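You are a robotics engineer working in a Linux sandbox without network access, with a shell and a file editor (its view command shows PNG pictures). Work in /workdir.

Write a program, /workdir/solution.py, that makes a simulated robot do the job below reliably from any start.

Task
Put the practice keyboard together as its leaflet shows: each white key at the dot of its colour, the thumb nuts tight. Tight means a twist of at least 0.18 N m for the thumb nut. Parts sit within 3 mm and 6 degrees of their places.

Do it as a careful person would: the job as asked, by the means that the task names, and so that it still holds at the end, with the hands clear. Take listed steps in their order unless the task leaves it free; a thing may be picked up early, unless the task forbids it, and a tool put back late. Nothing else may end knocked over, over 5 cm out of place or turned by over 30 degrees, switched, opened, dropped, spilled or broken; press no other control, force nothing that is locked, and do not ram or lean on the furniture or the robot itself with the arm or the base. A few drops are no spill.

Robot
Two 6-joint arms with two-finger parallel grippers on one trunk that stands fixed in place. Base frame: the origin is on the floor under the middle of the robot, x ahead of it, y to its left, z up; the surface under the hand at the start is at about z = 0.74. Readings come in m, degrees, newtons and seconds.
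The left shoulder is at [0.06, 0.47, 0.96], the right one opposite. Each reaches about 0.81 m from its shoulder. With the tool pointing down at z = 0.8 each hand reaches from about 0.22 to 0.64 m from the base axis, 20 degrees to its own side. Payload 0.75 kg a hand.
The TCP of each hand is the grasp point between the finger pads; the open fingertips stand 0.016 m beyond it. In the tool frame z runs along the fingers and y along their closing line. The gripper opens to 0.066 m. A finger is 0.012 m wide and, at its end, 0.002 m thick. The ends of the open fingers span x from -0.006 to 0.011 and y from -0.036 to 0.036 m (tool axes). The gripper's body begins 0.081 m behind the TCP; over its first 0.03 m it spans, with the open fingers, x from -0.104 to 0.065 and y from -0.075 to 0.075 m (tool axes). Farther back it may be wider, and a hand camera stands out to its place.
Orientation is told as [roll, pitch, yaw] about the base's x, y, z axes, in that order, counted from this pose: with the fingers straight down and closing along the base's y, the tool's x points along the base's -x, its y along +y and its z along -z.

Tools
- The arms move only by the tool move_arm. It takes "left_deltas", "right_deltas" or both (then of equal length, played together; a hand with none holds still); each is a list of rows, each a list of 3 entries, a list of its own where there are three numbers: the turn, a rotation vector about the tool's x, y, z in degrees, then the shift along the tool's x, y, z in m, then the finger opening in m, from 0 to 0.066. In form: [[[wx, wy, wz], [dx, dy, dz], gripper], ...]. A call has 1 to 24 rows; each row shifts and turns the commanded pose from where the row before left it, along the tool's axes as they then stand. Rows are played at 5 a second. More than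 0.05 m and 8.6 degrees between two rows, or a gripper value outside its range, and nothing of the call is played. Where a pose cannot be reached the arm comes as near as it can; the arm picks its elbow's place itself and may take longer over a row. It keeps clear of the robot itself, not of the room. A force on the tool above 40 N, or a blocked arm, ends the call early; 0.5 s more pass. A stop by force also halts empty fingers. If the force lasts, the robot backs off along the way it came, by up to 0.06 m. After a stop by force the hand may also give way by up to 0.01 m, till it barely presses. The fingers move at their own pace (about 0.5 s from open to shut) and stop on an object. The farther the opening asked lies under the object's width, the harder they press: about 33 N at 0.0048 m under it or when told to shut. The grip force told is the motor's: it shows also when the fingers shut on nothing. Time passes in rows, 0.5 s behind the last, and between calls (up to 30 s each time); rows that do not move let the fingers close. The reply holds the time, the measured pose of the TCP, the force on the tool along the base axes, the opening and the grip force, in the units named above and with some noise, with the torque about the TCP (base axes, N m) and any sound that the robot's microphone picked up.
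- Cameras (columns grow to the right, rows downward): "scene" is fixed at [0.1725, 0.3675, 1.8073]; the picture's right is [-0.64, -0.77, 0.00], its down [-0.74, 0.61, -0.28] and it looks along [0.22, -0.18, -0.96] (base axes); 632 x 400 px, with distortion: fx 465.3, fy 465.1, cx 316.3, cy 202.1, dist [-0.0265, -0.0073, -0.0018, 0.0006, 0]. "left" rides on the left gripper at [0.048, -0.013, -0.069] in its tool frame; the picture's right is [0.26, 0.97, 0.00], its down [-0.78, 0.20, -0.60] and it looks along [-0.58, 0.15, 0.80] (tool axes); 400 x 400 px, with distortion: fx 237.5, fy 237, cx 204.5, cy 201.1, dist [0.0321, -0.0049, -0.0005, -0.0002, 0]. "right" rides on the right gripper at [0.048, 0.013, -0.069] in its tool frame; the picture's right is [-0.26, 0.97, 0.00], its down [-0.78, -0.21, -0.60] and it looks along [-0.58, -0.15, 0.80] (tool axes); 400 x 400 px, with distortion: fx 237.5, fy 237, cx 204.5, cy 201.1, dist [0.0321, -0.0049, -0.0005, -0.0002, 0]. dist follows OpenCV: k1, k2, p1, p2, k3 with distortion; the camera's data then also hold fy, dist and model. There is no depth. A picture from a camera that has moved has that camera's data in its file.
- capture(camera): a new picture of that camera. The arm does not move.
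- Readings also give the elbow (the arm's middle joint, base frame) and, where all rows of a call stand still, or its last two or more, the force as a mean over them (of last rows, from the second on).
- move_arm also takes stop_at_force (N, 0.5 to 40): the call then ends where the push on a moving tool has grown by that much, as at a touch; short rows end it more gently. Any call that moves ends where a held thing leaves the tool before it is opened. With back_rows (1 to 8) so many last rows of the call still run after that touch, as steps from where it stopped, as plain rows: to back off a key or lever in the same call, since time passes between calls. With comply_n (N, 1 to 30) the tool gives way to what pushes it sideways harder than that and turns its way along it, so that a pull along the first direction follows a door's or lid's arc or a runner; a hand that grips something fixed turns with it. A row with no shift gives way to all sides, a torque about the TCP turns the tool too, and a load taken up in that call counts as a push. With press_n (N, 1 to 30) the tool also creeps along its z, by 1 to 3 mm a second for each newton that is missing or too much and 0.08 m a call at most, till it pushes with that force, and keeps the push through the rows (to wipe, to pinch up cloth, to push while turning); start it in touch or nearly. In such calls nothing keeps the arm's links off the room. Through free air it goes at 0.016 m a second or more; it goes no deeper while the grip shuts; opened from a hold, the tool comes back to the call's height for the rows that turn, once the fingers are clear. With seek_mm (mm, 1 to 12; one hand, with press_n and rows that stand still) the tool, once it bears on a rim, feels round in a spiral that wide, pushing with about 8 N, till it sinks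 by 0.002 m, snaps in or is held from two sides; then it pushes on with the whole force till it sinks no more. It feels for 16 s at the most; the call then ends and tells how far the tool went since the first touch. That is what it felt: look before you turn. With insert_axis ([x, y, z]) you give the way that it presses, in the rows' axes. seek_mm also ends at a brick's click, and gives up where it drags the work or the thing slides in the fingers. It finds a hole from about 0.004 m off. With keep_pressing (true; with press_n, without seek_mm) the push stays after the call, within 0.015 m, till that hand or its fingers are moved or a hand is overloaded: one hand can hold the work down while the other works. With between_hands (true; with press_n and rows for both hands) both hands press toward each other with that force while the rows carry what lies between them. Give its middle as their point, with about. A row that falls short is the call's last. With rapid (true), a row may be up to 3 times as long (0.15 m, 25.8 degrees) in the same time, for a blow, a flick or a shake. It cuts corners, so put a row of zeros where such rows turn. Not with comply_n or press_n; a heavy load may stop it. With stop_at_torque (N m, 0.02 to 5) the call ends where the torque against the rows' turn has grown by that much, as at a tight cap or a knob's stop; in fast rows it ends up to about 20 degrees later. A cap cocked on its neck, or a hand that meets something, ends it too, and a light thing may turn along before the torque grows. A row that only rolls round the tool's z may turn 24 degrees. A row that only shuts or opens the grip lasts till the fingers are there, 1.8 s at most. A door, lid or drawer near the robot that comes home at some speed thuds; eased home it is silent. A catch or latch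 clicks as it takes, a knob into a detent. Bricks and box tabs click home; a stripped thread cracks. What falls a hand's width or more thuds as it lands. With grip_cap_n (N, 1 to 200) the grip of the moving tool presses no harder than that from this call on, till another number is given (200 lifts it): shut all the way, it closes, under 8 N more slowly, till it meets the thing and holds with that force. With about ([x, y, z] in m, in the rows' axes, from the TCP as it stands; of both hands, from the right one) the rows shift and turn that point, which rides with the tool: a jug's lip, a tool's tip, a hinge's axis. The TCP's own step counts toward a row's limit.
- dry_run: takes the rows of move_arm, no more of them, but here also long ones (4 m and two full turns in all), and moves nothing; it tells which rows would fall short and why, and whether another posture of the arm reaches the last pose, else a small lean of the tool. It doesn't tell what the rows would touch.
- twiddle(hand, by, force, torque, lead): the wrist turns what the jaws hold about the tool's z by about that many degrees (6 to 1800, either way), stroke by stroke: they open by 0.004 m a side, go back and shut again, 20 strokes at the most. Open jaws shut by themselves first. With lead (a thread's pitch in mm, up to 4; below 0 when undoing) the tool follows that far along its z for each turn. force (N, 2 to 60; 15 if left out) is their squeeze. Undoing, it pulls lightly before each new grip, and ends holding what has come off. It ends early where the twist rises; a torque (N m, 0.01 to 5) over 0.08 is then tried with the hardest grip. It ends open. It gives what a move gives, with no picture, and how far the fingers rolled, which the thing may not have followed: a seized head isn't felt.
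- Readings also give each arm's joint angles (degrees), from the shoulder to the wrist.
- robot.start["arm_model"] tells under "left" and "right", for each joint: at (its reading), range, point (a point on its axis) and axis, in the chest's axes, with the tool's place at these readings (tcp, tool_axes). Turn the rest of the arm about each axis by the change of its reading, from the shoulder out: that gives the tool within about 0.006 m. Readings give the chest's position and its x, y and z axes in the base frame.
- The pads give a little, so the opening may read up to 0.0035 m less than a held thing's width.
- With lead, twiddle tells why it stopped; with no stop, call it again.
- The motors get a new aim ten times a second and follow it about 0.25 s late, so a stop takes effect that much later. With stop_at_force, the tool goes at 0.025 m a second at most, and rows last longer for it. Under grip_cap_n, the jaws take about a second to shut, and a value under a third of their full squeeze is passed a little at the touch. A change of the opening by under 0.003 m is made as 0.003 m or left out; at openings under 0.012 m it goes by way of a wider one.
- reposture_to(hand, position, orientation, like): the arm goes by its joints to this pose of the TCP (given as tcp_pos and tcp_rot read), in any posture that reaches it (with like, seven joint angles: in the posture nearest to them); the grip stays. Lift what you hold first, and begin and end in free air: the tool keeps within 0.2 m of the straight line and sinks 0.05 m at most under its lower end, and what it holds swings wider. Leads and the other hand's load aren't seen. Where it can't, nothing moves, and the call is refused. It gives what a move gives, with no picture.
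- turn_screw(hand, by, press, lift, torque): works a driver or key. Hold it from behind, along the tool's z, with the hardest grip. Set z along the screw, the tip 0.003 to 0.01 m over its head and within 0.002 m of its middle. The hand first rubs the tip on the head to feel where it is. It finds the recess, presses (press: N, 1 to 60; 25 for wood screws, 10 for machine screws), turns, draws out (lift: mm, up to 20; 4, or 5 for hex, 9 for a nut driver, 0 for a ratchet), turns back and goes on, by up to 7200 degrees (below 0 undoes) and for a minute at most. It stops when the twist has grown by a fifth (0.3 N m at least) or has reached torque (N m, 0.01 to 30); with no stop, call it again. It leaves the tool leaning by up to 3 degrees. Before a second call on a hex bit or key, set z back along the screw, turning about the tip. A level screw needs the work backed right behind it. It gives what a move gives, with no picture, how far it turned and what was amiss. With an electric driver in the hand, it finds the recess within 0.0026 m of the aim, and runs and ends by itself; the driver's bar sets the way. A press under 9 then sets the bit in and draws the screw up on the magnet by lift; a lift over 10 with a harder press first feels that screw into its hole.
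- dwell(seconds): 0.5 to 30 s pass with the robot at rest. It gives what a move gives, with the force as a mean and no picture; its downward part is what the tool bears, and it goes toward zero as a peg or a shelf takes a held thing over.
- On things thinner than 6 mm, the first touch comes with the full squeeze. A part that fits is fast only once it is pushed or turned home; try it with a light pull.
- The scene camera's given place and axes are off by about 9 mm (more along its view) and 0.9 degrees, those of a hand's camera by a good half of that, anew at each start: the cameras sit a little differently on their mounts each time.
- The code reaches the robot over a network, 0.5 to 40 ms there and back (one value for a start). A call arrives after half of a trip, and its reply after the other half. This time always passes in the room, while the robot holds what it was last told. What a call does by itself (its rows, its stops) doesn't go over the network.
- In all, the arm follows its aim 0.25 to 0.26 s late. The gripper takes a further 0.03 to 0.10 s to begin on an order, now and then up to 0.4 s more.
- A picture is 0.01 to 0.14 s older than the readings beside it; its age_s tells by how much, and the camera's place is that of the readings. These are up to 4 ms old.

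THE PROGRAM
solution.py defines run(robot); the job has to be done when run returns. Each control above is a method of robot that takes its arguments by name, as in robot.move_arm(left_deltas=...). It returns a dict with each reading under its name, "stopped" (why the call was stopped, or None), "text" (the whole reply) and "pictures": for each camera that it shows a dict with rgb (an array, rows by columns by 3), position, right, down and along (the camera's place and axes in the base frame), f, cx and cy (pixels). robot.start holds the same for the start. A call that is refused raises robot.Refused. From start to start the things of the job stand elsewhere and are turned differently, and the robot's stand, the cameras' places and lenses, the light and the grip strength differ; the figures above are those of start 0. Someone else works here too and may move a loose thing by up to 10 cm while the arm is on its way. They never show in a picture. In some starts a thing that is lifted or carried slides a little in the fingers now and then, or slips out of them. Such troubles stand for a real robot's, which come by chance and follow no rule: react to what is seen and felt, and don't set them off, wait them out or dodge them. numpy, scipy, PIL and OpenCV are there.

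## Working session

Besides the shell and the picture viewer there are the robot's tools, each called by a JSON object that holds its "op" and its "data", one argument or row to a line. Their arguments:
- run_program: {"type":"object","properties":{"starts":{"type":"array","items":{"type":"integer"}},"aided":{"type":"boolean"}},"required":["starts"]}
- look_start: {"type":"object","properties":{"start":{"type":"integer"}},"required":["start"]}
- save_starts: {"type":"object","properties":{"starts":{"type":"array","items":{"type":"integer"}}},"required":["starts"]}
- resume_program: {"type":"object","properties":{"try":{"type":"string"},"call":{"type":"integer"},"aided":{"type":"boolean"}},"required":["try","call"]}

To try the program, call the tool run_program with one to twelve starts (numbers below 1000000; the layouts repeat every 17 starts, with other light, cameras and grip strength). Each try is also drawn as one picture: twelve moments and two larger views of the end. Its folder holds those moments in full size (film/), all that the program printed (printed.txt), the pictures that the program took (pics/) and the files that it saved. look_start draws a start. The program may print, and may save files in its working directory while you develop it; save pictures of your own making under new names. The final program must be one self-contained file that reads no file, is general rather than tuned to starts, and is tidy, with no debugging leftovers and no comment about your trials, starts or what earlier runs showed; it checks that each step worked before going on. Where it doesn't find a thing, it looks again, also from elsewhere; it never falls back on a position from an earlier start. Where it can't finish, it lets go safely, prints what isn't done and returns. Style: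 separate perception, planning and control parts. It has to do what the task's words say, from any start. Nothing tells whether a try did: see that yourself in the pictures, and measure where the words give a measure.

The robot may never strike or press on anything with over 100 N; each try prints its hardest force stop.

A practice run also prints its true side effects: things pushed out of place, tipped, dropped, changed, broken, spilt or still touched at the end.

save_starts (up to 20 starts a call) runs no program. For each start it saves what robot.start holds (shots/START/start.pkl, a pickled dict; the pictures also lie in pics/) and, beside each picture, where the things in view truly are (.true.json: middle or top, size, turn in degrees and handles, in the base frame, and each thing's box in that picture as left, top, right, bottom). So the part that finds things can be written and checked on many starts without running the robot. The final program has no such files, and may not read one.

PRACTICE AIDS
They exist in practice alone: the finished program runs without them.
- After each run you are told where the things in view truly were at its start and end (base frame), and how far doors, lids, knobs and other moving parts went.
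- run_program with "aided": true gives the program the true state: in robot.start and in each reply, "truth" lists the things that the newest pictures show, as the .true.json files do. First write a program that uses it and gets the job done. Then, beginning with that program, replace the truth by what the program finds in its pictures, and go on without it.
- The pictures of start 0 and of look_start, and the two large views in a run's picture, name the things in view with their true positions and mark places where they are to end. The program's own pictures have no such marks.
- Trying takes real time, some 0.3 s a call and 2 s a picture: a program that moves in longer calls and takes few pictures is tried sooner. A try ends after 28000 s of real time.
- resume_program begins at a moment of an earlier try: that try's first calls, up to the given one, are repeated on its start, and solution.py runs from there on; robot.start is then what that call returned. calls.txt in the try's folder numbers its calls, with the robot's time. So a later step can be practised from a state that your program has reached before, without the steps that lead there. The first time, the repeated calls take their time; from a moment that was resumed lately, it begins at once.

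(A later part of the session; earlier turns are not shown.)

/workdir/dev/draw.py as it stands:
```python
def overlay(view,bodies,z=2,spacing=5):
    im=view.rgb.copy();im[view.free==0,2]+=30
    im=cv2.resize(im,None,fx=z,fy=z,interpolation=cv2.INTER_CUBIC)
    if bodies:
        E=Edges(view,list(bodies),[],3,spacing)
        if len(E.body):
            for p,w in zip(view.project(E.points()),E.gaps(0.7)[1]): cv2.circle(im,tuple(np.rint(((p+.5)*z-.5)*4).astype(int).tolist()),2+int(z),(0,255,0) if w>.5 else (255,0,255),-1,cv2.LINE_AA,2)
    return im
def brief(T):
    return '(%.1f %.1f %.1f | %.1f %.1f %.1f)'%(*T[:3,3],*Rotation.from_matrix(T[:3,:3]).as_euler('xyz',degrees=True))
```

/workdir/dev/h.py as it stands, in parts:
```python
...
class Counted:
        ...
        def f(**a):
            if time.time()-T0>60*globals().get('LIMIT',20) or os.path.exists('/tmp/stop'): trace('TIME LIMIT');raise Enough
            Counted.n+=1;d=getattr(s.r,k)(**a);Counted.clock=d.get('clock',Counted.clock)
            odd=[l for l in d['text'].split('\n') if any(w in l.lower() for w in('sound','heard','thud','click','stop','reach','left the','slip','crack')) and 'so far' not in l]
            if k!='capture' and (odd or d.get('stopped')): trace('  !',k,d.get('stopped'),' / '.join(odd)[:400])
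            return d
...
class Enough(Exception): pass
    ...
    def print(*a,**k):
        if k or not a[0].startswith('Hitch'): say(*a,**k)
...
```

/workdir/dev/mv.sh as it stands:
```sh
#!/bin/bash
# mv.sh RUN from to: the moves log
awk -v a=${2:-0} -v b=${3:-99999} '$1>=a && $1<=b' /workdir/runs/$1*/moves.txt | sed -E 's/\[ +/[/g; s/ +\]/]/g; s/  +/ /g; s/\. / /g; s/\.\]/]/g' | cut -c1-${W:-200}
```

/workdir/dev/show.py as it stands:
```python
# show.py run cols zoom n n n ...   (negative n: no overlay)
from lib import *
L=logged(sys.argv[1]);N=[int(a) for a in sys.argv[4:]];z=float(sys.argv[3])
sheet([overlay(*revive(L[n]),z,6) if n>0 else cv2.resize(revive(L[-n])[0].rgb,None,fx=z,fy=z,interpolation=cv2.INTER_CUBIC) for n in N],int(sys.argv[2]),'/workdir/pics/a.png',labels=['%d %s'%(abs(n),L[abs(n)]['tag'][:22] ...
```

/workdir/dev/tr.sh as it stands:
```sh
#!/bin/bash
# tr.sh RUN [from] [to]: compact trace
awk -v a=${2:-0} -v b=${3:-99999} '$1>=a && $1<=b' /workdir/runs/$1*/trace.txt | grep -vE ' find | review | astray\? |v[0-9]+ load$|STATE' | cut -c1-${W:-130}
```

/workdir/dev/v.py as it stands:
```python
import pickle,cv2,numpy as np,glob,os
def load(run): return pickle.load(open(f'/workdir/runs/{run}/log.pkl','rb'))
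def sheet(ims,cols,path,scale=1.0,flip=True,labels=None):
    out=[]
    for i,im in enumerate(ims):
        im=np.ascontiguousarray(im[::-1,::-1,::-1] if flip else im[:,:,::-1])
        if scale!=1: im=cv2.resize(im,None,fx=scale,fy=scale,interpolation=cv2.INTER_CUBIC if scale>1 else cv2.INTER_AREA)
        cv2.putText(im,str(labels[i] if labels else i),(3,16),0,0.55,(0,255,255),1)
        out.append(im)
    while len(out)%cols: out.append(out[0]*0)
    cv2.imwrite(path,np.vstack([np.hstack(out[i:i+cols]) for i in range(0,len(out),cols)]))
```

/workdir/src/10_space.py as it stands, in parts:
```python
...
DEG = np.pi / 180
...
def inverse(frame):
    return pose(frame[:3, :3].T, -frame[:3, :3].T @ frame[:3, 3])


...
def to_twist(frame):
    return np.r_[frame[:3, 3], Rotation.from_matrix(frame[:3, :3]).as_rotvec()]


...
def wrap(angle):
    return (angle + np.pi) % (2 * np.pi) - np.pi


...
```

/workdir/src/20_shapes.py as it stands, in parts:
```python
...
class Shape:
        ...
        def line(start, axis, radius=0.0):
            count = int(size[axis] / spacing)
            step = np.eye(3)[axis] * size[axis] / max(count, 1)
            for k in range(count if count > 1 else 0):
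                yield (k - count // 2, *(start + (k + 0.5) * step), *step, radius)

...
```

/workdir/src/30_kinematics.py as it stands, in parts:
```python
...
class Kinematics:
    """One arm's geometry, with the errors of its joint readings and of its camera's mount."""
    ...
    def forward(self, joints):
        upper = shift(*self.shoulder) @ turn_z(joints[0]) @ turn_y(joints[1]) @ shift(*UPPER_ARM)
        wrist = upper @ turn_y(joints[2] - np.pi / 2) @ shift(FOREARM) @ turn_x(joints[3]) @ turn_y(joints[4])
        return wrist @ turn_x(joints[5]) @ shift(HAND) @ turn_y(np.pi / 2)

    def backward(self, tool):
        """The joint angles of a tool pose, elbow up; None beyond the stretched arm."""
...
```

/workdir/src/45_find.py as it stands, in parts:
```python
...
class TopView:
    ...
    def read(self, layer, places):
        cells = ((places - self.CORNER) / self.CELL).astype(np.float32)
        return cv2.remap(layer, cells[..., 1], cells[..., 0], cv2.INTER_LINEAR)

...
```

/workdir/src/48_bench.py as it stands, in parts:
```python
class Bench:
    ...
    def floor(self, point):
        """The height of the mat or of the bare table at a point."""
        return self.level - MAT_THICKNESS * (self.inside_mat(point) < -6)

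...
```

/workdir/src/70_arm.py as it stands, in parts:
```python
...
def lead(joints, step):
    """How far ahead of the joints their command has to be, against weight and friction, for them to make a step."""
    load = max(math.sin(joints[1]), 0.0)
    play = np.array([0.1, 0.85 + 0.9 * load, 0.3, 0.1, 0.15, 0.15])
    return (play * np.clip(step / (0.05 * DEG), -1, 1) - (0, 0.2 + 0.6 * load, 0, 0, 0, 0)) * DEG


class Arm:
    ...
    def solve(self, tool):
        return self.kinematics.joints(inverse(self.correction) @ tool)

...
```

View /workdir/pics/a.png

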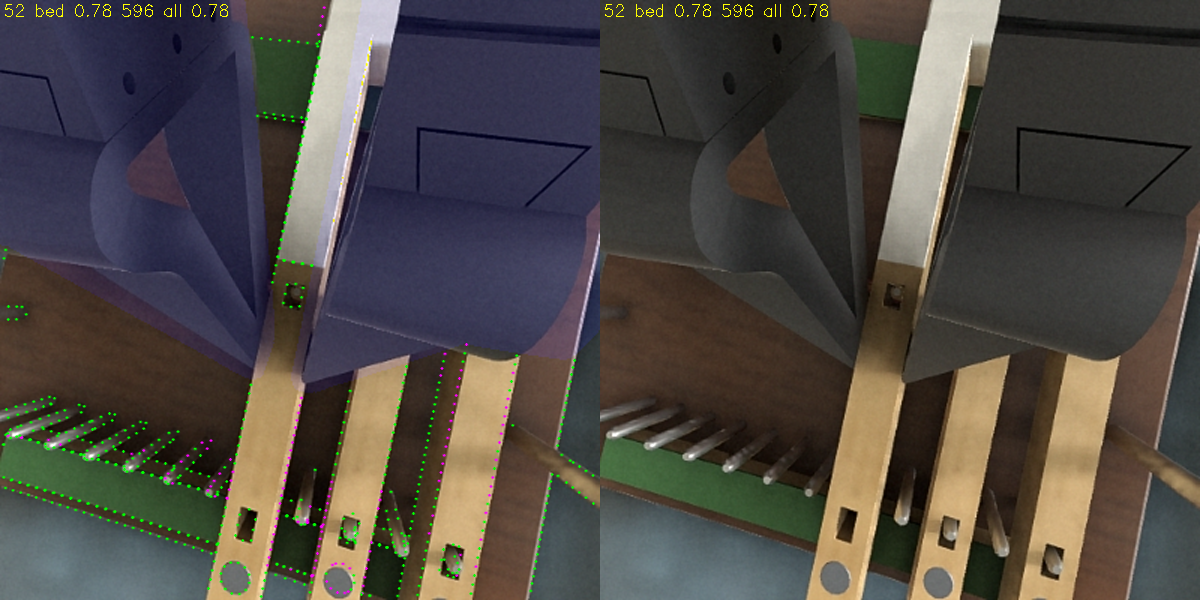

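```bash
cd /workdir
f(){ W=${4:-115} dev/tr.sh 028_start$1 $2 $3 | grep -vE '   step|check_place|find_missing| load [a-z]| bed 0'; echo ...; }; f 24 400 456; f 24 575 628; f 24 875 892; grep -E 'seated' runs/028_start2[014]/trace.txt | awk '$5<0.55 || $8>2.2' | cut -c 15-100
```

```text
401 599s   holes [[0.4, -0.7, -23.1], [0.4, -0.5, -15.8]] [7.9, -11.4, -4.6]
403 604s   holes [[1.0, -0.4, -27.2], [1.0, -0.9, -20.7]] [-7.3, 11.6, 4.5]
404 606s release 0.5 [-0.7  0.7 -0.1]
409 611s v140 seated 0.57 (0.6 -0.5 0.1 | 1.1 0.5 -0.2)
409 611s STEP la la left True False 1.1 (73.2 0.0 22.5 | 180.0 -24.0 -0.0)
411 615s v141 part la 0.84 [-1.3 -0.1 -0.3]
417 623s gripped 11.5 [0.8 2.7 0.7] 29.6
423 631s   holes [[0.7, 0.5, 1.6], [0.7, 1.0, 7.8]] [1.2, -2.2, 2.4]
432 638s   holes [[-0.6, 0.1, -5.4], [-0.6, -0.6, 0.3]] [1.0, -2.6, -2.4]
435 645s   holes [[-0.5, -0.4, -18.4], [-0.5, -0.1, -12.2]] [-3.8, 5.4, 1.6]
436 646s release 0.5 [-0.8  1.1 -0.8]
441 653s v151 seated 0.57 (0.7 -0.2 2.3 | 2.6 -0.4 0.4)
448 664s v152 seated 0.59 (0.6 -0.0 2.3 | 2.7 -0.5 0.4)
455 675s v153 seated 0.60 (0.7 -0.6 2.1 | -0.9 -0.1 -0.1)
455 675s HITCH fit the la is not in its seat
...
576 854s gripped 11.2 [0.7 0.2 0.1] 30.4
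586 869s STEP sharp sharp left True False 1.9 (24.9 0.0 22.4 | 180.0 -35.0 -0.0)
590 882s v194 part sharp 0.84 [-2.1  3.5 -1.3]
599 893s gripped 11.2 [-0.3  0.4 -4.8] 29.7
605 900s   holes [[0.3, 1.0, 3.4], [0.3, 1.7, 8.5]] [1.5, -1.4, 2.4]
612 906s   holes [[0.4, -2.6, -3.5], [0.3, -3.8, -0.9]] [-1.0, 0.9, 8.6]
615 912s   holes [[-0.1, -2.4, -6.8], [-0.2, -2.5, 2.2]] [-13.5, 12.0, 16.2]
617 914s   holes [[2.3, -2.4, 4.5], [1.7, -2.0, 19.2]] [-1.0, 1.8, -4.8]
619 919s   holes [[0.1, 3.6, 0.1], [0.1, 4.5, 7.4]] [-1.8, 1.6, 1.1]
622 926s   holes [[1.7, -0.6, -13.1], [1.5, -1.2, -2.3]] [-1.9, 3.0, 3.6]
625 933s   holes [[0.7, -0.7, -11.5], [0.6, -0.9, -1.2]] [0.7, 1.2, 3.6]
628 940s   holes [[1.4, -0.5, -10.9], [1.3, -0.7, -0.3]] [-1.6, 2.7, 2.5]
628 940s HITCH fit the sharp does not go down
...
879 1296s v292 seated 0.75 (0.5 0.2 0.5 | -0.1 -1.0 -0.2)
879 1296s HITCH fit no hand can get at the cheek
884 1308s v293 check_bed True (447.8 20.0 749.6 | 0.0 0.0 -8.4)
891 1321s HITCH fit no hand can get at the cheek
...
21/trace.txt:175 278s v36 seated 0.52 (0.6 -0.3 1.8 | 3.0 -0.6 -0.3)
21/trace.txt:469 705s v132 seated 0.57 (-0.2 -0.5 4.0 | 0.1 1.3 -0.5)
21/trace.txt:652 976s v189 seated 0.53 (0.3 0.2 2.4 | -0.7 -0.8 0.1)
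24/trace.txt:441 653s v151 seated 0.57 (0.7 -0.2 2.3 | 2.6 -0.4 0.4)
24/trace.txt:448 664s v152 seated 0.59 (0.6 -0.0 2.3 | 2.7 -0.5 0.4)
```

```bash
cd /workdir
f(){ W=${4:-105} dev/tr.sh 028_start$1 $2 $3 | grep -vE 'check_place|find_missing| load [a-z]| bed 0'; echo ...; }; f 20 225 273 | grep -v step; dev/mv.sh 028_start20 243 256 | sed -E 's/\] \[.*//';  f 20 68 72;  dev/mv.sh 028_start20 67 72 | sed -E 's/\] \[.*//'; f 20 372 404 | grep -v step
```

```text
232 358s   holes [[-0.6, 0.1, -4.4], [-0.6, -0.2, 1.4]] [0.6, -0.8, 0.4]
234 359s   holes [[0.5, -1.3, 0.0], [0.5, -1.5, 6.5]] [8.7, -16.1, -4.9]
236 365s   holes [[0.3, 0.0, -4.3], [0.3, 0.1, 1.7]] [-5.9, 13.7, 0.5]
239 371s   holes [[1.5, -0.9, -11.1], [1.4, 0.5, -0.9]] [-9.0, 14.9, 4.4]
242 378s   holes [[1.3, -0.7, -13.4], [1.3, -1.1, -5.8]] [-5.2, 5.9, 5.4]
243 380s release 11.499999999999996 [-0.7  0.5 -0.2]
248 386s v65 seated 0.68 (0.1 -0.3 0.2 | 0.8 -0.1 -0.6)
248 386s STEP sol sol left True False 2.6 (50.9 0.0 21.4 | 180.0 -35.0 -0.0)
250 389s v66 part sol 0.79 [ 0.2 -1.5  0.1]
254 395s gripped 16.299999999999997 [-1.2  1.  -0.2] 23.2
260 402s   holes [[0.2, 2.2, -0.4], [0.2, 2.1, 5.4]] [1.0, -3.5, 2.5]
269 410s   holes [[2.1, 0.0, 9.9], [-3.1, 1.4, 41.1]] [-4.5, 9.4, 1.1]
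270 410s   holes [[-3.6, -0.1, 29.6], [-21.8, 2.3, 80.0]] [-4.5, 9.4, 1.1]
271 410s   holes [[-2.7, -0.7, 26.9], [-18.9, 1.3, 75.1]] [-4.5, 9.4, 1.1]
272 410s   holes [[-2.8, -0.7, 26.9], [-19.0, 1.8, 75.2]] [-4.5, 9.4, 1.1]
273 410s   holes [[-2.4, -1.0, 25.7], [-18.0, 1.1, 73.2]] [-4.5, 9.4, 1.1]
...
243 l 2 T True q [-62 58 48 28 62 106] dq [0.11 0.04 -0.1 -0.53 0.07 0.2] err [-0.08 0.22 -0.36 0.37 0.17 0.41] miss [-0.6 0.5 -0.1
245 l 6 True q [-62 56 47 28 64 107] dq [-0 -0.09 -0.06 -0.04 0.14 0.09] err [0.03 -0.65 0 0.29 -0.25 -0.06] miss [-1.9 1.6 -7.6
246 l 3 True q [-62 54 45 27 67 109] dq [-0 -0.24 -0.37 -0.13 0.53 0.32] err [-0.02 -0.19 0.21 -0.17 -0.2 0.11] miss [0.7 0.5 -0.7
249 l 13 True q [-43 18 127 70 23 73] dq [0 0.74 0.16 1.64 -0.43 -1.82] err [-0 -0.29 0.59 1.15 -0.14 -1.63] miss [1.4 -1.5 -0.2
251 l 3 True q [-43 22 126 78 22 64] dq [-0.01 0.78 -0.13 1.38 -0.13 -1.41] err [-0.09 0.19 -0.15 0.05 -0.03 -0.83] miss [-0 1.1 0.7
252 l 6 True q [-43 26 126 87 22 55] dq [0.01 0.23 -0.01 0.54 -0 -0.53] err [-0.05 0.06 -0.02 -0.91 -0.26 0.84] miss [1.5 0.3 1.2
253 l 1 True q [-43 27 126 88 22 54] dq [0.05 0.49 -0.03 2.14 0.27 -2.17] err [0.02 -0.03 -0.07 -0.43 -0.18 0.58] miss [0.2 0.5 -0
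255 l 6 True q [-43 19 126 72 22 72] dq [0 -0.43 -0.03 -1.04 0.13 1.13] err [-0 -0.25 0.04 0.78 -0.41 -0.64] miss [-0.7 1.9 -2
72 140s HITCH fit the fingers do not get down to the do
...
67 l 4 True q [-32 21 122 35 20 116] dq [-0.02 0.45 0.03 0.9 -0.26 -0.9] err [0.07 -0.23 0.06 -1.09 -0.37 0.73] miss [0.1 1.4 -1.2
68 l 1 True q [-32 21 122 36 20 115] dq [-0.07 0.23 -0.06 1.09 0.37 -0.73] err [-0.13 0.17 -0.12 0.09 0.02 -0.5] miss [0 0.9 0.7
69 l 6 True q [-32 24 122 43 17 108] dq [0.01 0.21 0.01 0.48 -0.15 -0.48] err [-0.08 -0.21 -0.14 -0.96 -0.13 0.93] miss [-0.5 2.2 -1.8
70 l 1 True q [-32 25 122 45 17 106] dq [0.08 0.72 0.13 2.1 -0.22 -2.13] err [-0.02 -0.5 0.03 -0.06 -0.31 -0.02] miss [-1.4 1.9 -3.6
71 l 1 True q [-32 25 122 45 17 106] dq [0.02 0.5 -0.03 0.06 0.31 0.02] err [-0.03 -0.37 -0.1 0.1 -0.15 -0.09] miss [-1.8 1.7 -3.2
72 l 1 True q [-32 25 122 44 17 106] dq [0.03 0.37 0.1 -0.1 0.15 0.09] err [0.14 -0.28 -0.2 -0.29 -0.16 0.16] miss [-2.4 1 -2.8
372 568s   holes [[-0.9, 1.7, 0.1], [-0.9, 1.4, 6.4]] [1.2, -5.9, 3.8]
378 572s   holes [[-0.1, 0.4, 0.7], [-0.1, 0.1, 6.4]] [-5.9, 15.1, 0.2]
384 578s   holes [[-0.4, 1.0, -0.0], [-0.4, 0.9, 6.4]] [-4.7, 11.4, 0.9]
390 582s   holes [[-0.7, 1.5, 0.0], [-0.7, 1.6, 5.6]] [-6.8, 15.6, 0.9]
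396 593s   holes [[0.4, 0.1, -4.9], [0.4, 0.5, 1.4]] [2.0, -3.2, 3.0]
399 599s   holes [[1.3, -0.9, -10.9], [1.1, 1.5, -0.6]] [-3.4, 2.3, 4.6]
402 606s   holes [[1.2, -0.1, -5.0], [0.2, 0.6, 12.2]] [0.2, 0.4, 2.6]
403 606s   holes [[1.1, -0.0, -4.8], [0.1, 0.7, 12.7]] [0.2, 0.4, 2.6]
404 606s   holes [[1.1, 0.1, -4.8], [0.1, 0.8, 12.8]] [0.2, 0.4, 2.6]
404 606s HITCH fit the sol does not go down
...
```

```bash
cd /workdir && cat > dev/f.sh <<'E'
#!/bin/bash
# f.sh RUN_startS from to [extra exclude regex]: short trace
W=${W:-105} /workdir/dev/tr.sh $1 $2 $3 | grep -vE "check_place|find_missing| load [a-z]| bed 0|   step${4:+|$4}"; echo ...
E
chmod +x dev/f.sh; dev/f.sh 028_start20 300 372 'check_bed'; dev/mv.sh 028_start20 397 402 | sed -E 's/\] \[.*//'; dev/f.sh 028_start21 330 383; dev/mv.sh 028_start21 601 606 | sed -E 's/\] \[.*//'
```

```text
301 467s gripped 11.5 [ 0.1  0.4 -0.6] 23.7
307 475s   holes [[-0.8, 0.6, -0.9], [-0.8, 0.7, 4.7]] [-2.1, 4.0, 2.5]
313 479s   holes [[-0.6, 0.5, 0.8], [-0.6, 0.2, 6.6]] [-8.4, 16.7, 1.1]
319 485s   holes [[-0.4, 1.9, 1.2], [-0.4, 2.1, 7.4]] [-7.4, 16.5, 1.0]
325 490s   holes [[0.7, 2.3, 1.8], [0.7, 1.8, 7.9]] [1.7, -3.3, 2.0]
331 495s   holes [[-1.1, 0.2, 1.5], [-1.1, 0.4, 7.6]] [-8.0, 17.1, 1.0]
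338 506s   holes [[0.5, -2.1, 0.5], [0.5, -1.6, 7.3]] [8.0, -18.7, -3.2]
359 548s STEP sol sol left True False 3.3 (50.9 0.0 21.4 | 180.0 -35.0 -0.0)
361 554s v108 part sol 0.79 [-0.  -1.2  0.1]
366 560s gripped 11.5 [-0.1  0.5 -0. ] 22.4
372 568s   holes [[-0.9, 1.7, 0.1], [-0.9, 1.4, 6.4]] [1.2, -5.9, 3.8]
...
397 l 1 T True q [-66 61 43 34 65 101] dq [0.02 -0.04 -0.23 -0.3 0.34 0.76] err [-0.02 0.07 0.14 0.39 -0.26 -0.51] miss [-0.7 0.1 0.8
398 l 22 T True q [-67 63 41 34 65 100] dq [-0 0.07 -0.04 0.01 -0.01 -0.04] err [-0.07 0.5 -1.02 0.1 0.24 -0.48] miss [-0.6 2.2 -0.6
400 l 6 T True q [-65 62 39 29 67 106] dq [0.07 -0.03 -0.13 -0.28 0.16 0.38] err [-0.02 -0.12 0.05 0.3 -0.29 -0.53] miss [-0.9 0.9 -1.7
401 l 22 T True q [-66 63 39 29 67 106] dq [-0 0.07 -0.04 0.01 -0.01 -0.04] err [-0.02 -0.18 0.45 0.11 -0.39 -0.35] miss [0.2 0.1 0.3
332 500s v87 seated 0.66 (0.2 0.1 0.7 | 0.6 0.4 -0.1)
332 500s STEP sharp sharp right True False 3.1 (3.9 0.0 22.4 | 180.0 -35.0 -0.0)
334 504s v88 part sharp 0.84 [-0.1 -0.2  1.1]
338 510s gripped 11.1 [-0.   0.1  0.9] 33.2
344 518s   holes [[0.6, -1.3, -0.6], [0.6, -2.2, 5.0]] [0.5, 3.6, 4.7]
350 522s   holes [[0.8, 1.3, 11.7], [0.7, 2.2, 19.8]] [7.8, 15.8, -4.1]
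356 528s   holes [[0.7, 1.4, 5.1], [0.7, 1.3, 11.4]] [8.3, 18.1, -2.9]
362 533s   holes [[0.9, 1.0, 6.5], [0.9, 1.1, 12.5]] [-5.2, -10.7, -1.8]
368 538s   holes [[-0.8, -1.8, 7.4], [-0.9, -2.5, 14.3]] [6.7, 17.0, -3.2]
377 555s v102 check_bed False (445.3 -6.7 748.1 | 0.0 0.0 -1.5)
379 562s v103 check_bed False (445.3 -6.7 748.1 | 0.0 0.0 -1.5)
381 570s v104 check_bed False (445.3 -6.7 748.1 | 0.0 0.0 -1.5)
381 570s HITCH check_bed the key bed is nowhere to be seen
...
601 l 1 True q [-63 46 69 6 87 24] dq [-0.07 0.25 0.16 -0.05 0.16 -0.02] err [0.1 0.08 0.51 0.06 -0.27 -0.02] miss [0.1 -2.4 2.7
602 l 1 True q [-63 46 69 6 87 24] dq [-0.1 -0.08 -0.51 -0.06 0.27 0.02] err [0.08 -0.49 0.2 0.09 -0.18 0] miss [-1.1 0.2 -3
603 l 7 True q [-63 48 69 6 84 23] dq [-0 0.13 -0 -0 -0.1 -0.02] err [0.04 -0.11 0.18 0.03 -0.23 0.21] miss [-0.4 -0.1 0
604 l 1 True q [-63 49 69 6 84 23] dq [-0.04 0.42 -0.15 -0.02 -0.11 -0.27] err [-0.04 0.16 0.08 -0.01 0.14 -0.16] miss [0.9 -1 1.3
605 l 1 True q [-63 48 69 6 84 23] dq [0.04 -0.16 -0.08 0.01 -0.14 0.16] err [-0.03 -0.56 -0.26 -0.03 -0.11 0.04] miss [-1.3 3.3 -5.2
606 l 1 True q [-63 49 70 6 84 23] dq [0.03 0.56 0.26 0.03 0.11 -0.04] err [-0.07 -0.05 0.64 0.06 -0.03 -0.25] miss [1.8 -2.8 1.7
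```

```bash
cd /workdir && dev/f.sh 028_start21 728 934 ' turn '| awk '{$1=$1};1' | cut -c1-95; grep -E 'v[0-9]+ check_bed' runs/028_start21/trace.txt | cut -c1-80
```

```text
729 1093s holes [[1.6, 0.5, 8.2], [6.8, 0.2, 18.7]] [20.6, 9.8, -2.4]
739 1108s HITCH fit the rail has slipped
743 1119s v217 check_bed True (449.1 -4.6 748.1 | 0.0 0.0 -1.0)
758 1146s STEP rail rail right True False 2.4 (168.0 0.0 20.6 | 180.0 15.0 0.0)
760 1150s v222 part rail 0.74 [ 0.3 0.4 -0. ]
768 1159s gripped 23.099999999999998 [ 0.9 0.2 -0. ] 33.1
774 1168s holes [[-0.6, 1.0, 1.7], [0.1, 0.6, 13.9]] [2.7, 1.0, 2.7]
780 1174s holes [[-1.3, 2.3, 5.3], [-0.6, 1.7, -9.7]] [-13.2, -6.7, 0.1]
786 1180s holes [[-0.5, 2.1, 13.7], [-1.9, 1.2, -4.9]] [0.6, 10.8, -8.6]
796 1195s holes [[1.4, 0.5, -1.4], [-0.4, 0.5, -0.3]] [-4.7, 2.7, 7.0]
798 1197s holes [[0.3, 1.3, 7.1], [-0.4, 1.2, 2.7]] [13.4, 19.6, -4.6]
808 1212s holes [[3.6, 0.4, -1.1], [1.2, 0.4, 1.9]] [-8.4, -0.4, 7.4]
810 1214s holes [[1.3, 0.7, 6.7], [0.6, 0.7, 4.2]] [12.6, 18.7, -5.8]
820 1229s holes [[5.1, 0.4, -0.5], [2.6, 0.3, 5.0]] [-1.2, 2.7, 9.9]
824 1240s v242 check_bed True (454.0 -43.8 748.1 | 0.0 -0.0 -12.2)
839 1268s STEP rail rail right True False 1.9 (65.1 0.0 18.0 | 180.0 -30.0 180.0)
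843 1280s v247 part rail 0.81 [1. 0.8 0.3]
847 1286s gripped 23.099999999999998 [-0.6 -0.5 0.3] 32.9
854 1300s holes [[-1.4, 0.4, -0.6], [-0.3, 0.6, 7.6]] [2.7, 1.7, 3.2]
864 1309s holes [[2.2, 1.9, -2.0], [1.8, 2.0, -0.0]] [5.0, 4.0, 7.3]
866 1310s holes [[1.1, -0.9, 7.4], [0.8, -0.8, 11.5]] [4.3, 3.3, -5.3]
873 1321s holes [[-0.0, -0.0, -4.3], [-1.0, 0.1, 3.6]] [8.0, 7.6, -3.3]
876 1328s holes [[1.2, 3.1, -1.6], [0.5, 3.1, -0.5]] [12.1, 9.6, 3.0]
879 1335s holes [[1.6, 3.3, -1.6], [0.5, 3.3, -0.8]] [-1.1, -1.4, -0.6]
882 1341s holes [[2.0, 1.2, -1.7], [0.3, 1.3, -9.4]] [11.7, 9.1, 3.3]
885 1348s holes [[-0.3, -0.3, -7.7], [-0.1, -0.2, -9.9]] [8.4, 7.0, -1.4]
888 1352s release 0.5 [-0.6 -0.7 -2.8]
893 1359s v267 seated 0.80 (0.1 0.5 0.1 | 0.6 -0.2 0.2)
893 1359s STEP nut nut right True False 3.3 (-8.3 0.0 14.0 | 180.0 -43.0 -0.0)
895 1363s v268 part nut 0.82 [-0.1 -0.2 -0. ]
901 1371s gripped 24.299999999999997 [-0.1 -0.7 0.7] 33.5
909 1387s holes [[-0.6, -1.3, -0.9]] [1.9, 1.7, 3.6]
919 1396s holes [[0.1, 0.4, -7.8]] [-0.9, -1.7, 3.7]
921 1397s holes [[-0.4, 0.0, -10.2]] [-10.9, -12.7, 2.1]
925 1404s SCREW left (1.9 0.0 18.8 | 180.0 30.0 0.0) 208 88
929 1416s v278 nut 0.85 all 0.79 (50.6 98.4 75.3 | -0.1 0.1 -0.0)
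934 1425s TIME LIMIT
934 1425s END real 3002 cpu 120
...
377 555s v102 check_bed False (445.3 -6.7 748.1 | 0.0 0.0 -1.5)
379 562s v103 check_bed False (445.3 -6.7 748.1 | 0.0 0.0 -1.5)
381 570s v104 check_bed False (445.3 -6.7 748.1 | 0.0 0.0 -1.5)
611 913s v175 check_bed True (447.5 -6.7 748.1 | 0.0 0.0 -1.6)
743 1119s v217 check_bed True (449.1 -4.6 748.1 | 0.0 0.0 -1.0)
824 1240s v242 check_bed True (454.0 -43.8 748.1 | 0.0 -0.0 -12.2)
```

```bash
cd /workdir
dev/f.sh 028_start21 700 739 | awk '{$1=$1};1' | cut -c1-95; dev/mv.sh 028_start21 775 808 | sed -E 's/q \[.*miss/miss/' | awk '{$NF="";print}' | cut -c1-90 | head -24; grep -E '^(774|780|786|796|808|820) .*v[0-9]+ bed' runs/028_start21/trace.txt | cut -c1-110;  python3 dev/show.py 028_start21 3 1 $(grep -E '^(774|780|786|796|808|820) .*v[0-9]+ bed' runs/028_start21/trace.txt | awk '{print substr($3,2)}')
```

```text
702 1059s gripped 27.3 [-0.2 -0.3 -0.3] 32.3
708 1067s holes [[-0.6, 0.0, 0.1], [0.4, -0.0, 4.8]] [2.7, 1.0, 2.0]
714 1073s holes [[0.7, -0.4, 8.7], [-1.0, -0.4, 11.5]] [5.8, 2.5, -4.4]
721 1085s holes [[1.2, 1.5, -1.8], [7.1, 1.1, 9.1]] [19.0, 9.6, -2.9]
723 1087s holes [[-0.5, 0.5, 5.4], [5.1, 0.1, 16.6]] [-0.3, 0.0, -4.9]
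729 1093s holes [[1.6, 0.5, 8.2], [6.8, 0.2, 18.7]] [20.6, 9.8, -2.4]
739 1108s HITCH fit the rail has slipped
...
775 r 1 True miss [0.8 -1.9 0.6] [-13.4, -10.7, -1.3] [0.22, -0.13, -0.06] 
776 r 1 True miss [1.1 -1.8 -2.4] [15.3, 13.4, -2.2] [-0.17, 0.21, -0.02] 
777 r 1 True miss [1 -1.9 2.5] [-12.9, -9.0, -0.1] [0.18, -0.2, -0.05] 
778 r 1 True miss [3.3 -2.3 -2.2] [16.1, 18.7, -3.4] [-0.26, 0.1, -0.06] 
779 r 1 True miss [1.3 -2.4 0.1] [-13.2, -6.7, 0.1] [0.36, -0.13, 0.01] 
781 r 3 True miss [0.8 -3.6 -0.5] [14.6, 17.4, -4.3] [-0.27, 0.14, -0.05] 
782 r 1 True miss [1.5 -3.6 -1.2] [13.0, 17.3, -3.9] [-0.26, 0.06, -0.08] 
783 r 1 True miss [3.4 -2.9 1.7] [-2.9, 7.6, -1.3] [0.1, -0.28, -0.39] 
784 r 1 True miss [2.4 -3 -0.9] [-9.1, 3.4, -4.6] [0.15, -0.2, -0.2] 
785 r 1 True miss [0.2 -3.2 -1.7] [0.6, 10.8, -8.6] [0.18, -0.17, -0.1] 
787 r 3 True miss [0.6 -1.3 -1.2] [12.8, 18.4, -5.0] [-0.22, 0.1, -0.03] 
788 r 1 True miss [0.2 -1.2 -1.4] [-4.1, 8.1, -1.7] [0.21, -0.29, -0.07] 
789 r 1 True miss [0.3 -1.1 -1.4] [0.3, 10.8, 0.1] [-0.06, 0.0, 0.1] 
790 r 1 True miss [0.8 -0.7 0.3] [4.6, 14.4, 0.6] [0.05, 0.13, 0.09] 
791 r 10 T True miss [-1.2 1.1 1] [8.0, 13.4, 0.5] [0.09, 0.13, 0.09] 
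792 r 10 T True miss [-1 1.4 -0.2] [2.4, 10.5, 0.0] [0.05, 0.01, 0.08] 
793 r 10 T True miss [-1.4 2.1 0.9] [6.4, 12.3, -2.2] [-0.11, 0.03, -0.03] 
794 r 2 T True miss [-1.5 2.1 -1.6] [-7.1, 3.7, -1.6] [0.41, -0.2, -0.08] 
795 r 1 T True miss [-1.6 2.2 -3.2] [-4.7, 2.7, 7.0] [-0.23, 0.21, 0.22] 
797 r 1 True miss [0.5 -1.6 0.8] [13.4, 19.6, -4.6] [-0.17, 0.14, 0.03] 
799 r 2 True miss [0.8 -0.9 -0.6] [14.3, 19.6, -5.7] [-0.19, 0.14, 0.07] 
800 r 1 True miss [0.8 -0.6 1.5] [10.2, 17.6, -2.1] [0.1, 0.11, 0.07] 
801 r 1 True miss [-0.5 -0.7 1] [-9.8, 4.8, -0.2] [0.3, -0.21, -0.1] 
802 r 1 True miss [0.1 0.5 -0.9] [6.2, 15.1, -7.2] [0.1, -0.21, -0.32] 
774 1168s v227 bed 0.78 65 all 0.77 730 load 0.65 147 [-0.4 -0.3  0.7  0.1 -0.1  0.1]
780 1174s v229 bed 0.83 87 all 0.77 768 load 0.60 144 [-0.6 -0.4  0.7  0.2 -0.   0.2]
786 1180s v231 bed 0.81 52 all 0.78 708 load 0.73 129 [-0.7 -0.3  0.6 -0.   0.1  0.1]
796 1195s v233 bed 0.74 55 all 0.77 684 load 0.77 125 [ 0.5 -0.3  1.9 -0.2  0.1 -0.1]
808 1212s v237 bed 0.70 61 all 0.76 646 load 0.75 127 [ 0.6  0.3  3.   0.   0.3 -0.2]
820 1229s v241 bed 0.69 64 all 0.75 643 load 0.71 122 [ 0.8  0.6  4.4 -0.1  0.7 -0.3]
```

View /workdir/pics/a.png

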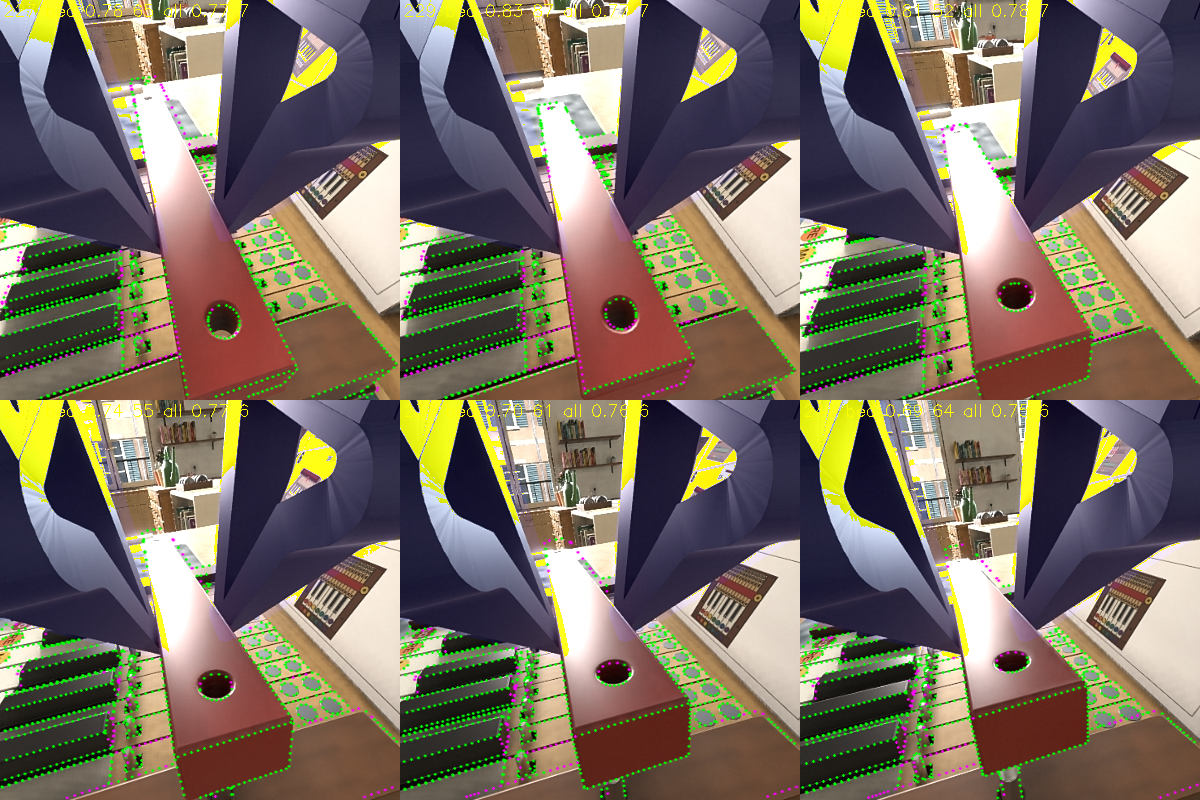

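```bash
cd /workdir && cat dev/lib.py | head -50; cat > dev/m1.py <<'E'
from lib import *
import re
def load_moves(run):
    L=[];f=open('/workdir/runs/%s/moves.pkl'%run,'rb')
    while 1:
        try:L.append(pickle.load(f))
        except EOFError:break
    T=open('/workdir/runs/%s/moves.txt'%run).read().strip().split('\n')
    out=[]
    for m,t in zip(L,T):
        w=re.findall(r'\[([-\d., ]+,[-\d., ]+)\]',t)
        out.append(dict(zip('n side ok touch held q0 prev goal cmd q rows'.split(),m),w=np.array([float(x) for s in w for x in s.split(',')])))
    return out
S0=pickle.load(open('/workdir/shots/0/start.pkl','rb'))
K={s:Kinematics(S0['arm_model'][s],S0['chest position']) for s in('left','right')}
def jac(k,q):
    T=k.forward(q);J=np.zeros((6,6))
    for i in range(6):
        d=np.zeros(6);d[i]=1e-5;U=k.forward(q+d)
        J[:3,i]=(U-T)[:3,3]/1e-5/1000;J[3:,i]=Rotation.from_matrix(U[:3,:3]@T[:3,:3].T).as_rotvec()/1e-5
    return J
def series(run,side):
    M=[m for m in load_moves(run) if m['side']==side];k=K[side];E=np.eye(4);seg=0
    for m in M:
        c1=m['goal']+lead(m['goal'],m['goal']-m['prev'])
        m['tau']=-jac(k,m['q']).T@m['w'];m['seg']=seg
        m['true']=k.backward(E@k.forward(c1)) if m['ok'] else None
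        if not m['ok']: E=np.eye(4);seg+=1
        else: E=E@k.forward(c1)@inverse(k.forward(m['cmd']))
        m['E']=to_twist(inverse(k.forward(m['cmd']))@E@k.forward(m['cmd']))
    return M
if __name__=='__main__':
  for s in(19,20,21,24):
    for side in('left','right'):
        M=series('028_start%d'%s,side)
        print(s,side,len(M),'segs',M[-1]['seg'],'E',[(np.round(m['E']/[1,1,1,DEG,DEG,DEG],1)).tolist() for m in M[len(M)//3::len(M)//3]])
E
cd dev && python3 m1.py
```

```text
# loads the program's sections + drawing helpers for offline work
import os; os.environ['OPENBLAS_NUM_THREADS']='1'
import sys,glob,json,time,pickle; sys.path.insert(0,'/workdir/dev')
from v import sheet,load
for f in sorted(glob.glob('/workdir/src/*.py')): exec(compile(open(f).read(),f,'exec'))
np.set_printoptions(precision=2,suppress=True,linewidth=200)
exec(open('/workdir/dev/draw.py').read())
def survey_data(run):
    D=load(run)
    class R: start=D['start']
    A={s:Arm(R,s) for s in('left','right')};V=[]
    for e in D['log']:
        v=View(e['p'],A[e['side']].kinematics,e['q'],A[e['side']].gain);v.hide_fingers(66,16);v.tag=e['tag'];v.side=e['side'];V.append(v)
    return A,V
def truth(s): return json.load(open(f'/workdir/shots/{s%17}/pics/000_scene.true.json'))['things']
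VERB=int(os.environ.get('VERB',0))
def trace(*a):
    if VERB: print(*a)
def compare(parts,s):
    T=truth(s);out=[]
    for p in parts:
        c=[t for t in T if p.name in t['name'].split()]
        if not c: out.append(f'{p.name}{p.middle.round()}');continue
        t=min(c,key=lambda t:np.linalg.norm(np.array(t['centre'])*1000-p.middle));d=p.middle-np.array(t['centre'])*1000
        out.append('%s %.0f,%.0f,%.0f/%.0f'%(p.name,*d,wrap(heading(p.pose)-(t['yaw']+90*(p.name!='rail'))*DEG)/DEG)+('' if p.pose[2,2]>.998 else ' T%.0f'%np.degrees(np.arccos(p.pose[2,2]))))
    print(len(parts),'; '.join(out))
def surveyed(s):
    A,V=survey_data(f'006_start{s}');(A['left'].gain[:],A['right'].gain[:]),el,er,C,P=pickle.load(open(f'/tmp/s1_{s}.pkl','rb'));A['left'].kinematics.errors=el;A['right'].kinematics.errors=er
    for v,(T,l) in zip(V,C): v.pose=T;v.locked=l;v.hide_fingers(66)
    return A,V,[Part(*p) for p in P]
PAL=np.array([(120,120,120),(40,70,130),(120,60,20),(230,190,110),(255,255,255),(0,0,0),(0,200,0),(255,0,0),(255,255,0)],float)
def topimg(top): return (np.einsum('kij,kc->ijc',np.array([top.odds[n] for n in SURFACES]),PAL)+60*~top.seen[...,None]).astype(np.uint8)
def logged(run):
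    out={}
    with open(glob.glob(f'/workdir/runs/{run}*/views.pkl')[0] if '_' not in run else f'/workdir/runs/{run}/views.pkl','rb') as f:
        while True:
            try: d=pickle.load(f)
            except EOFError: return out
            out[d['n']]=d
def revive(d):
    v=View.__new__(View);v.__dict__.update(d['v']);v.rgb=cv2.imdecode(d['png'],1);v.free=np.unpackbits(d['free']).reshape(400,400)
    v.kinematics=Kinematics.__new__(Kinematics);v.kinematics.__dict__.update(d['kin']);return v,[Part(*b) for b in d['bodies']]
19 left 242 segs 1 E [[2.3, -3.3, -2.6, 0.3, 0.3, 0.2], [-0.9, -2.4, -1.5, 0.0, 0.3, 0.4], [0.8, -1.0, 1.3, 0.2, -0.1, 0.1]]
19 right 62 segs 1 E [[0.9, 0.8, 0.2, -0.2, 0.3, -0.3], [0.0, -0.1, 1.0, 0.0, -0.2, 0.2], [1.4, 1.1, -1.1, -0.1, 0.0, 0.0]]
20 left 397 segs 0 E [[0.9, 1.6, -0.4, -0.4, 0.4, 0.1], [2.5, -0.6, 0.3, -0.1, 0.2, 0.1], [-0.9, 1.1, -11.2, -1.0, 0.4, 0.1]]
20 right 269 segs 1 E [[2.4, -1.9, -4.7, 0.8, -0.0, 0.1], [1.5, -1.0, -0.7, 0.3, 0.1, 0.3], [-0.1, 0.9, -1.6, -0.5, 0.0, 0.0]]
21 left 225 segs 0 E [[-0.2, -3.1, -0.5, 0.8, 0.1, -0.0], [-1.4, -1.9, 0.3, 0.1, -0.0, 0.2]]
21 right 412 segs 0 E [[1.5, 1.5, -4.2, 0.4, 0.1, 0.5], [1.8, 4.7, -1.9, -0.0, -0.2, -0.3], [3.5, -3.2, -2.0, 0.2, -0.1, -0.2]]
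24 left 437 segs 2 E [[-0.2, -0.1, -5.7, -0.6, -0.8, 0.7], [7.3, 4.3, -12.7, -1.2, 1.3, 0.0], [8.7, -3.1, -6.2, 0.8, -0.2, 0.8]]
24 right 178 segs 0 E [[0.2, 0.9, 0.0, 0.6, -0.3, -0.1], [1.9, 0.3, -1.6, 0.3, 0.6, 0.1], [-0.1, 1.4, -4.7, 0.1, -1.1, -0.2]]
```

```bash
cd /workdir/dev && cat > pl.py <<'E'
import cv2,numpy as np
COL=[(200,0,0),(0,0,220),(0,150,0),(0,140,220),(160,0,160),(90,90,90),(160,160,0),(0,0,0)]
def scatter(sets,title='',w=400,h=260,xr=None,yr=None):
    im=np.full((h,w,3),255,np.uint8);X=np.concatenate([s[0] for s in sets]);Y=np.concatenate([s[1] for s in sets])
    xr=xr or np.percentile(X,(0.3,99.7));yr=yr or np.percentile(Y,(0.3,99.7))
    px=lambda x:int(35+(x-xr[0])/(xr[1]-xr[0]+1e-9)*(w-45));py=lambda y:int(h-18-(y-yr[0])/(yr[1]-yr[0]+1e-9)*(h-36))
    for r,ax in((xr,0),(yr,1)):
        st=10**np.floor(np.log10((r[1]-r[0])/2.5+1e-9));st*=1 if (r[1]-r[0])/st<7 else 2 if (r[1]-r[0])/st<14 else 5
        for v in np.arange(np.ceil(r[0]/st),r[1]/st)*st:
            if ax: cv2.line(im,(35,py(v)),(w,py(v)),(220,)*3);cv2.putText(im,'%g'%round(v,4),(0,py(v)+4),0,.35,(0,0,0))
            else: cv2.line(im,(px(v),14),(px(v),h-18),(220,)*3);cv2.putText(im,'%g'%round(v,4),(px(v)-8,h-4),0,.35,(0,0,0))
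    for (x,y),c in zip(sets,COL*5):
        for a,b in zip(x,y): cv2.circle(im,(px(a),py(b)),1,c,-1)
    cv2.putText(im,title,(40,11),0,.4,(0,0,0));return im
def grid(ims,cols,path='/workdir/pics/a.png'):
    ims=ims+[ims[0]*0+255]*(-len(ims)%cols);cv2.imwrite(path,np.vstack([np.hstack(ims[k:k+cols]) for k in range(0,len(ims),cols)]))
E
cat > m2.py <<'E'
from m1 import *
from pl import *
ims=[]
for s,side,seg in((24,'left',2),(21,'right',0),(20,'left',0)):
    M=[m for m in series('028_start%d'%s,side) if m['true'] is not None and m['seg']==seg and not m['touch']]
    L=np.array([wrap(m['true']-m['q']) for m in M])/DEG;T=np.array([m['tau'] for m in M]);D=np.array([m['goal']-m['prev'] for m in M])/DEG;Q=np.array([m['q'] for m in M])/DEG
    for j in(1,2):
        ims.append(scatter([(T[k,j],L[k,j]) for k in(D[:,j]>.05,D[:,j]<-.05,abs(D[:,j])<=.05)],'%d %s j%d lead vs tau'%(s,side,j),320,240))
    for j in(1,2):
        ims.append(scatter([(Q[k,1],L[k,j]) for k in(D[:,j]>.05,D[:,j]<-.05,abs(D[:,j])<=.05)],'j%d lead vs q1'%j,320,240))
grid(ims,4)
E
python3 m2.py
```

```text
(no output)
```

View /workdir/pics/a.png

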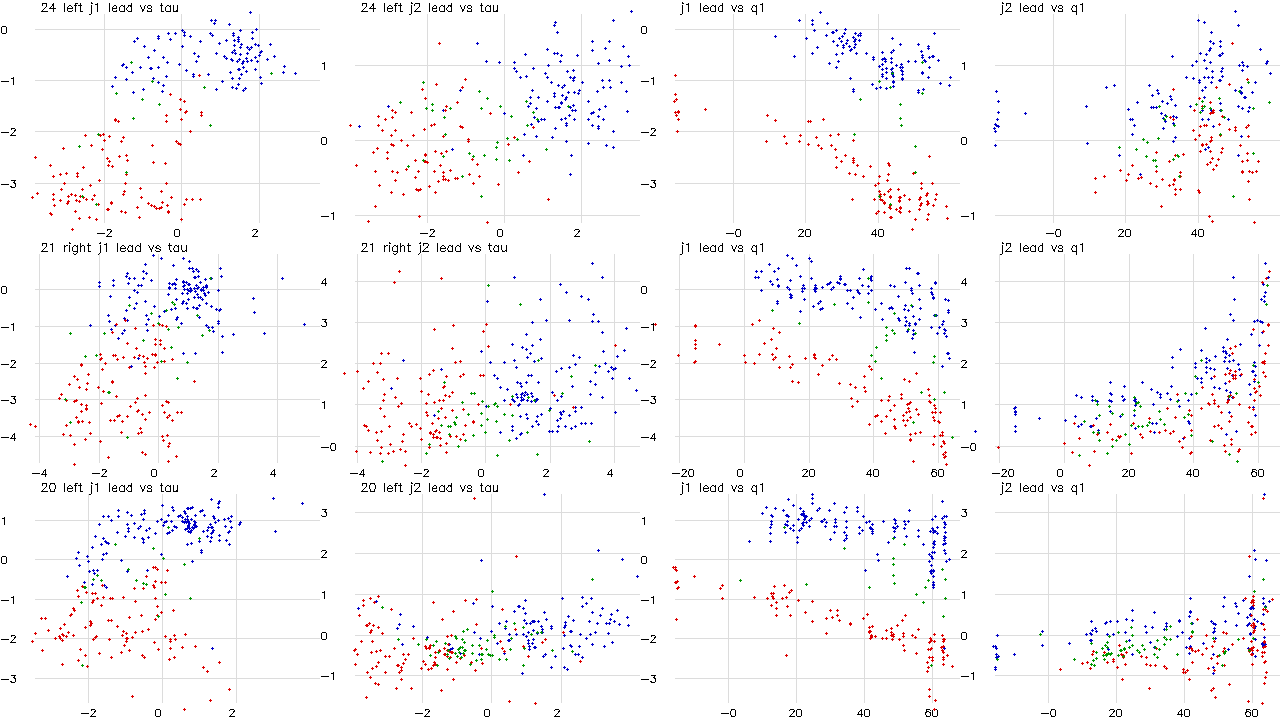

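```bash
cd /workdir/dev && python3 - <<'E'
import re
s=open('m1.py').read()
s=s.replace("m['tau']=-jac(k,m['q']).T@m['w']","J=jac(k,m['q'])[:3];m['tau']=np.r_[-np.linalg.solve(J[:,:3],J@J.T@m['w'][:3]),0,0,0]")
open('m1.py','w').write(s)
E
cat > m2.py <<'E'
from m1 import *
from pl import *
ims=[]
for s,side,seg in((24,'left',2),(21,'right',0),(20,'left',0)):
    M=[m for m in series('028_start%d'%s,side) if m['true'] is not None and m['seg']==seg]
    L=np.array([wrap(m['true']-m['q']) for m in M])/DEG;T=np.array([m['tau'] for m in M]);D=np.array([m['goal']-m['prev'] for m in M])/DEG;Q=np.array([m['q'] for m in M])/DEG
    small=np.abs(np.diff(Q,axis=0)).max(1)<2.5;free=~np.array([m['touch'] for m in M])
    for j in(1,2):
        ims.append(scatter([(np.diff(T[:,j])[small&k],np.diff(L[:,j])[small&k]) for k in (Q[1:,1]<50,Q[1:,1]>=50)],'%d %s j%d dlead vs dtau'%(s,side,j),320,240))
    for j in(1,2):
        ims.append(scatter([(Q[k&free,1],T[k&free,j]) for k in(D[:,j]>.05,D[:,j]<-.05,abs(D[:,j])<=.05)],'j%d tau vs q1'%j,320,240))
grid(ims,4)
E
python3 m2.py
```

```text
(no output)
```

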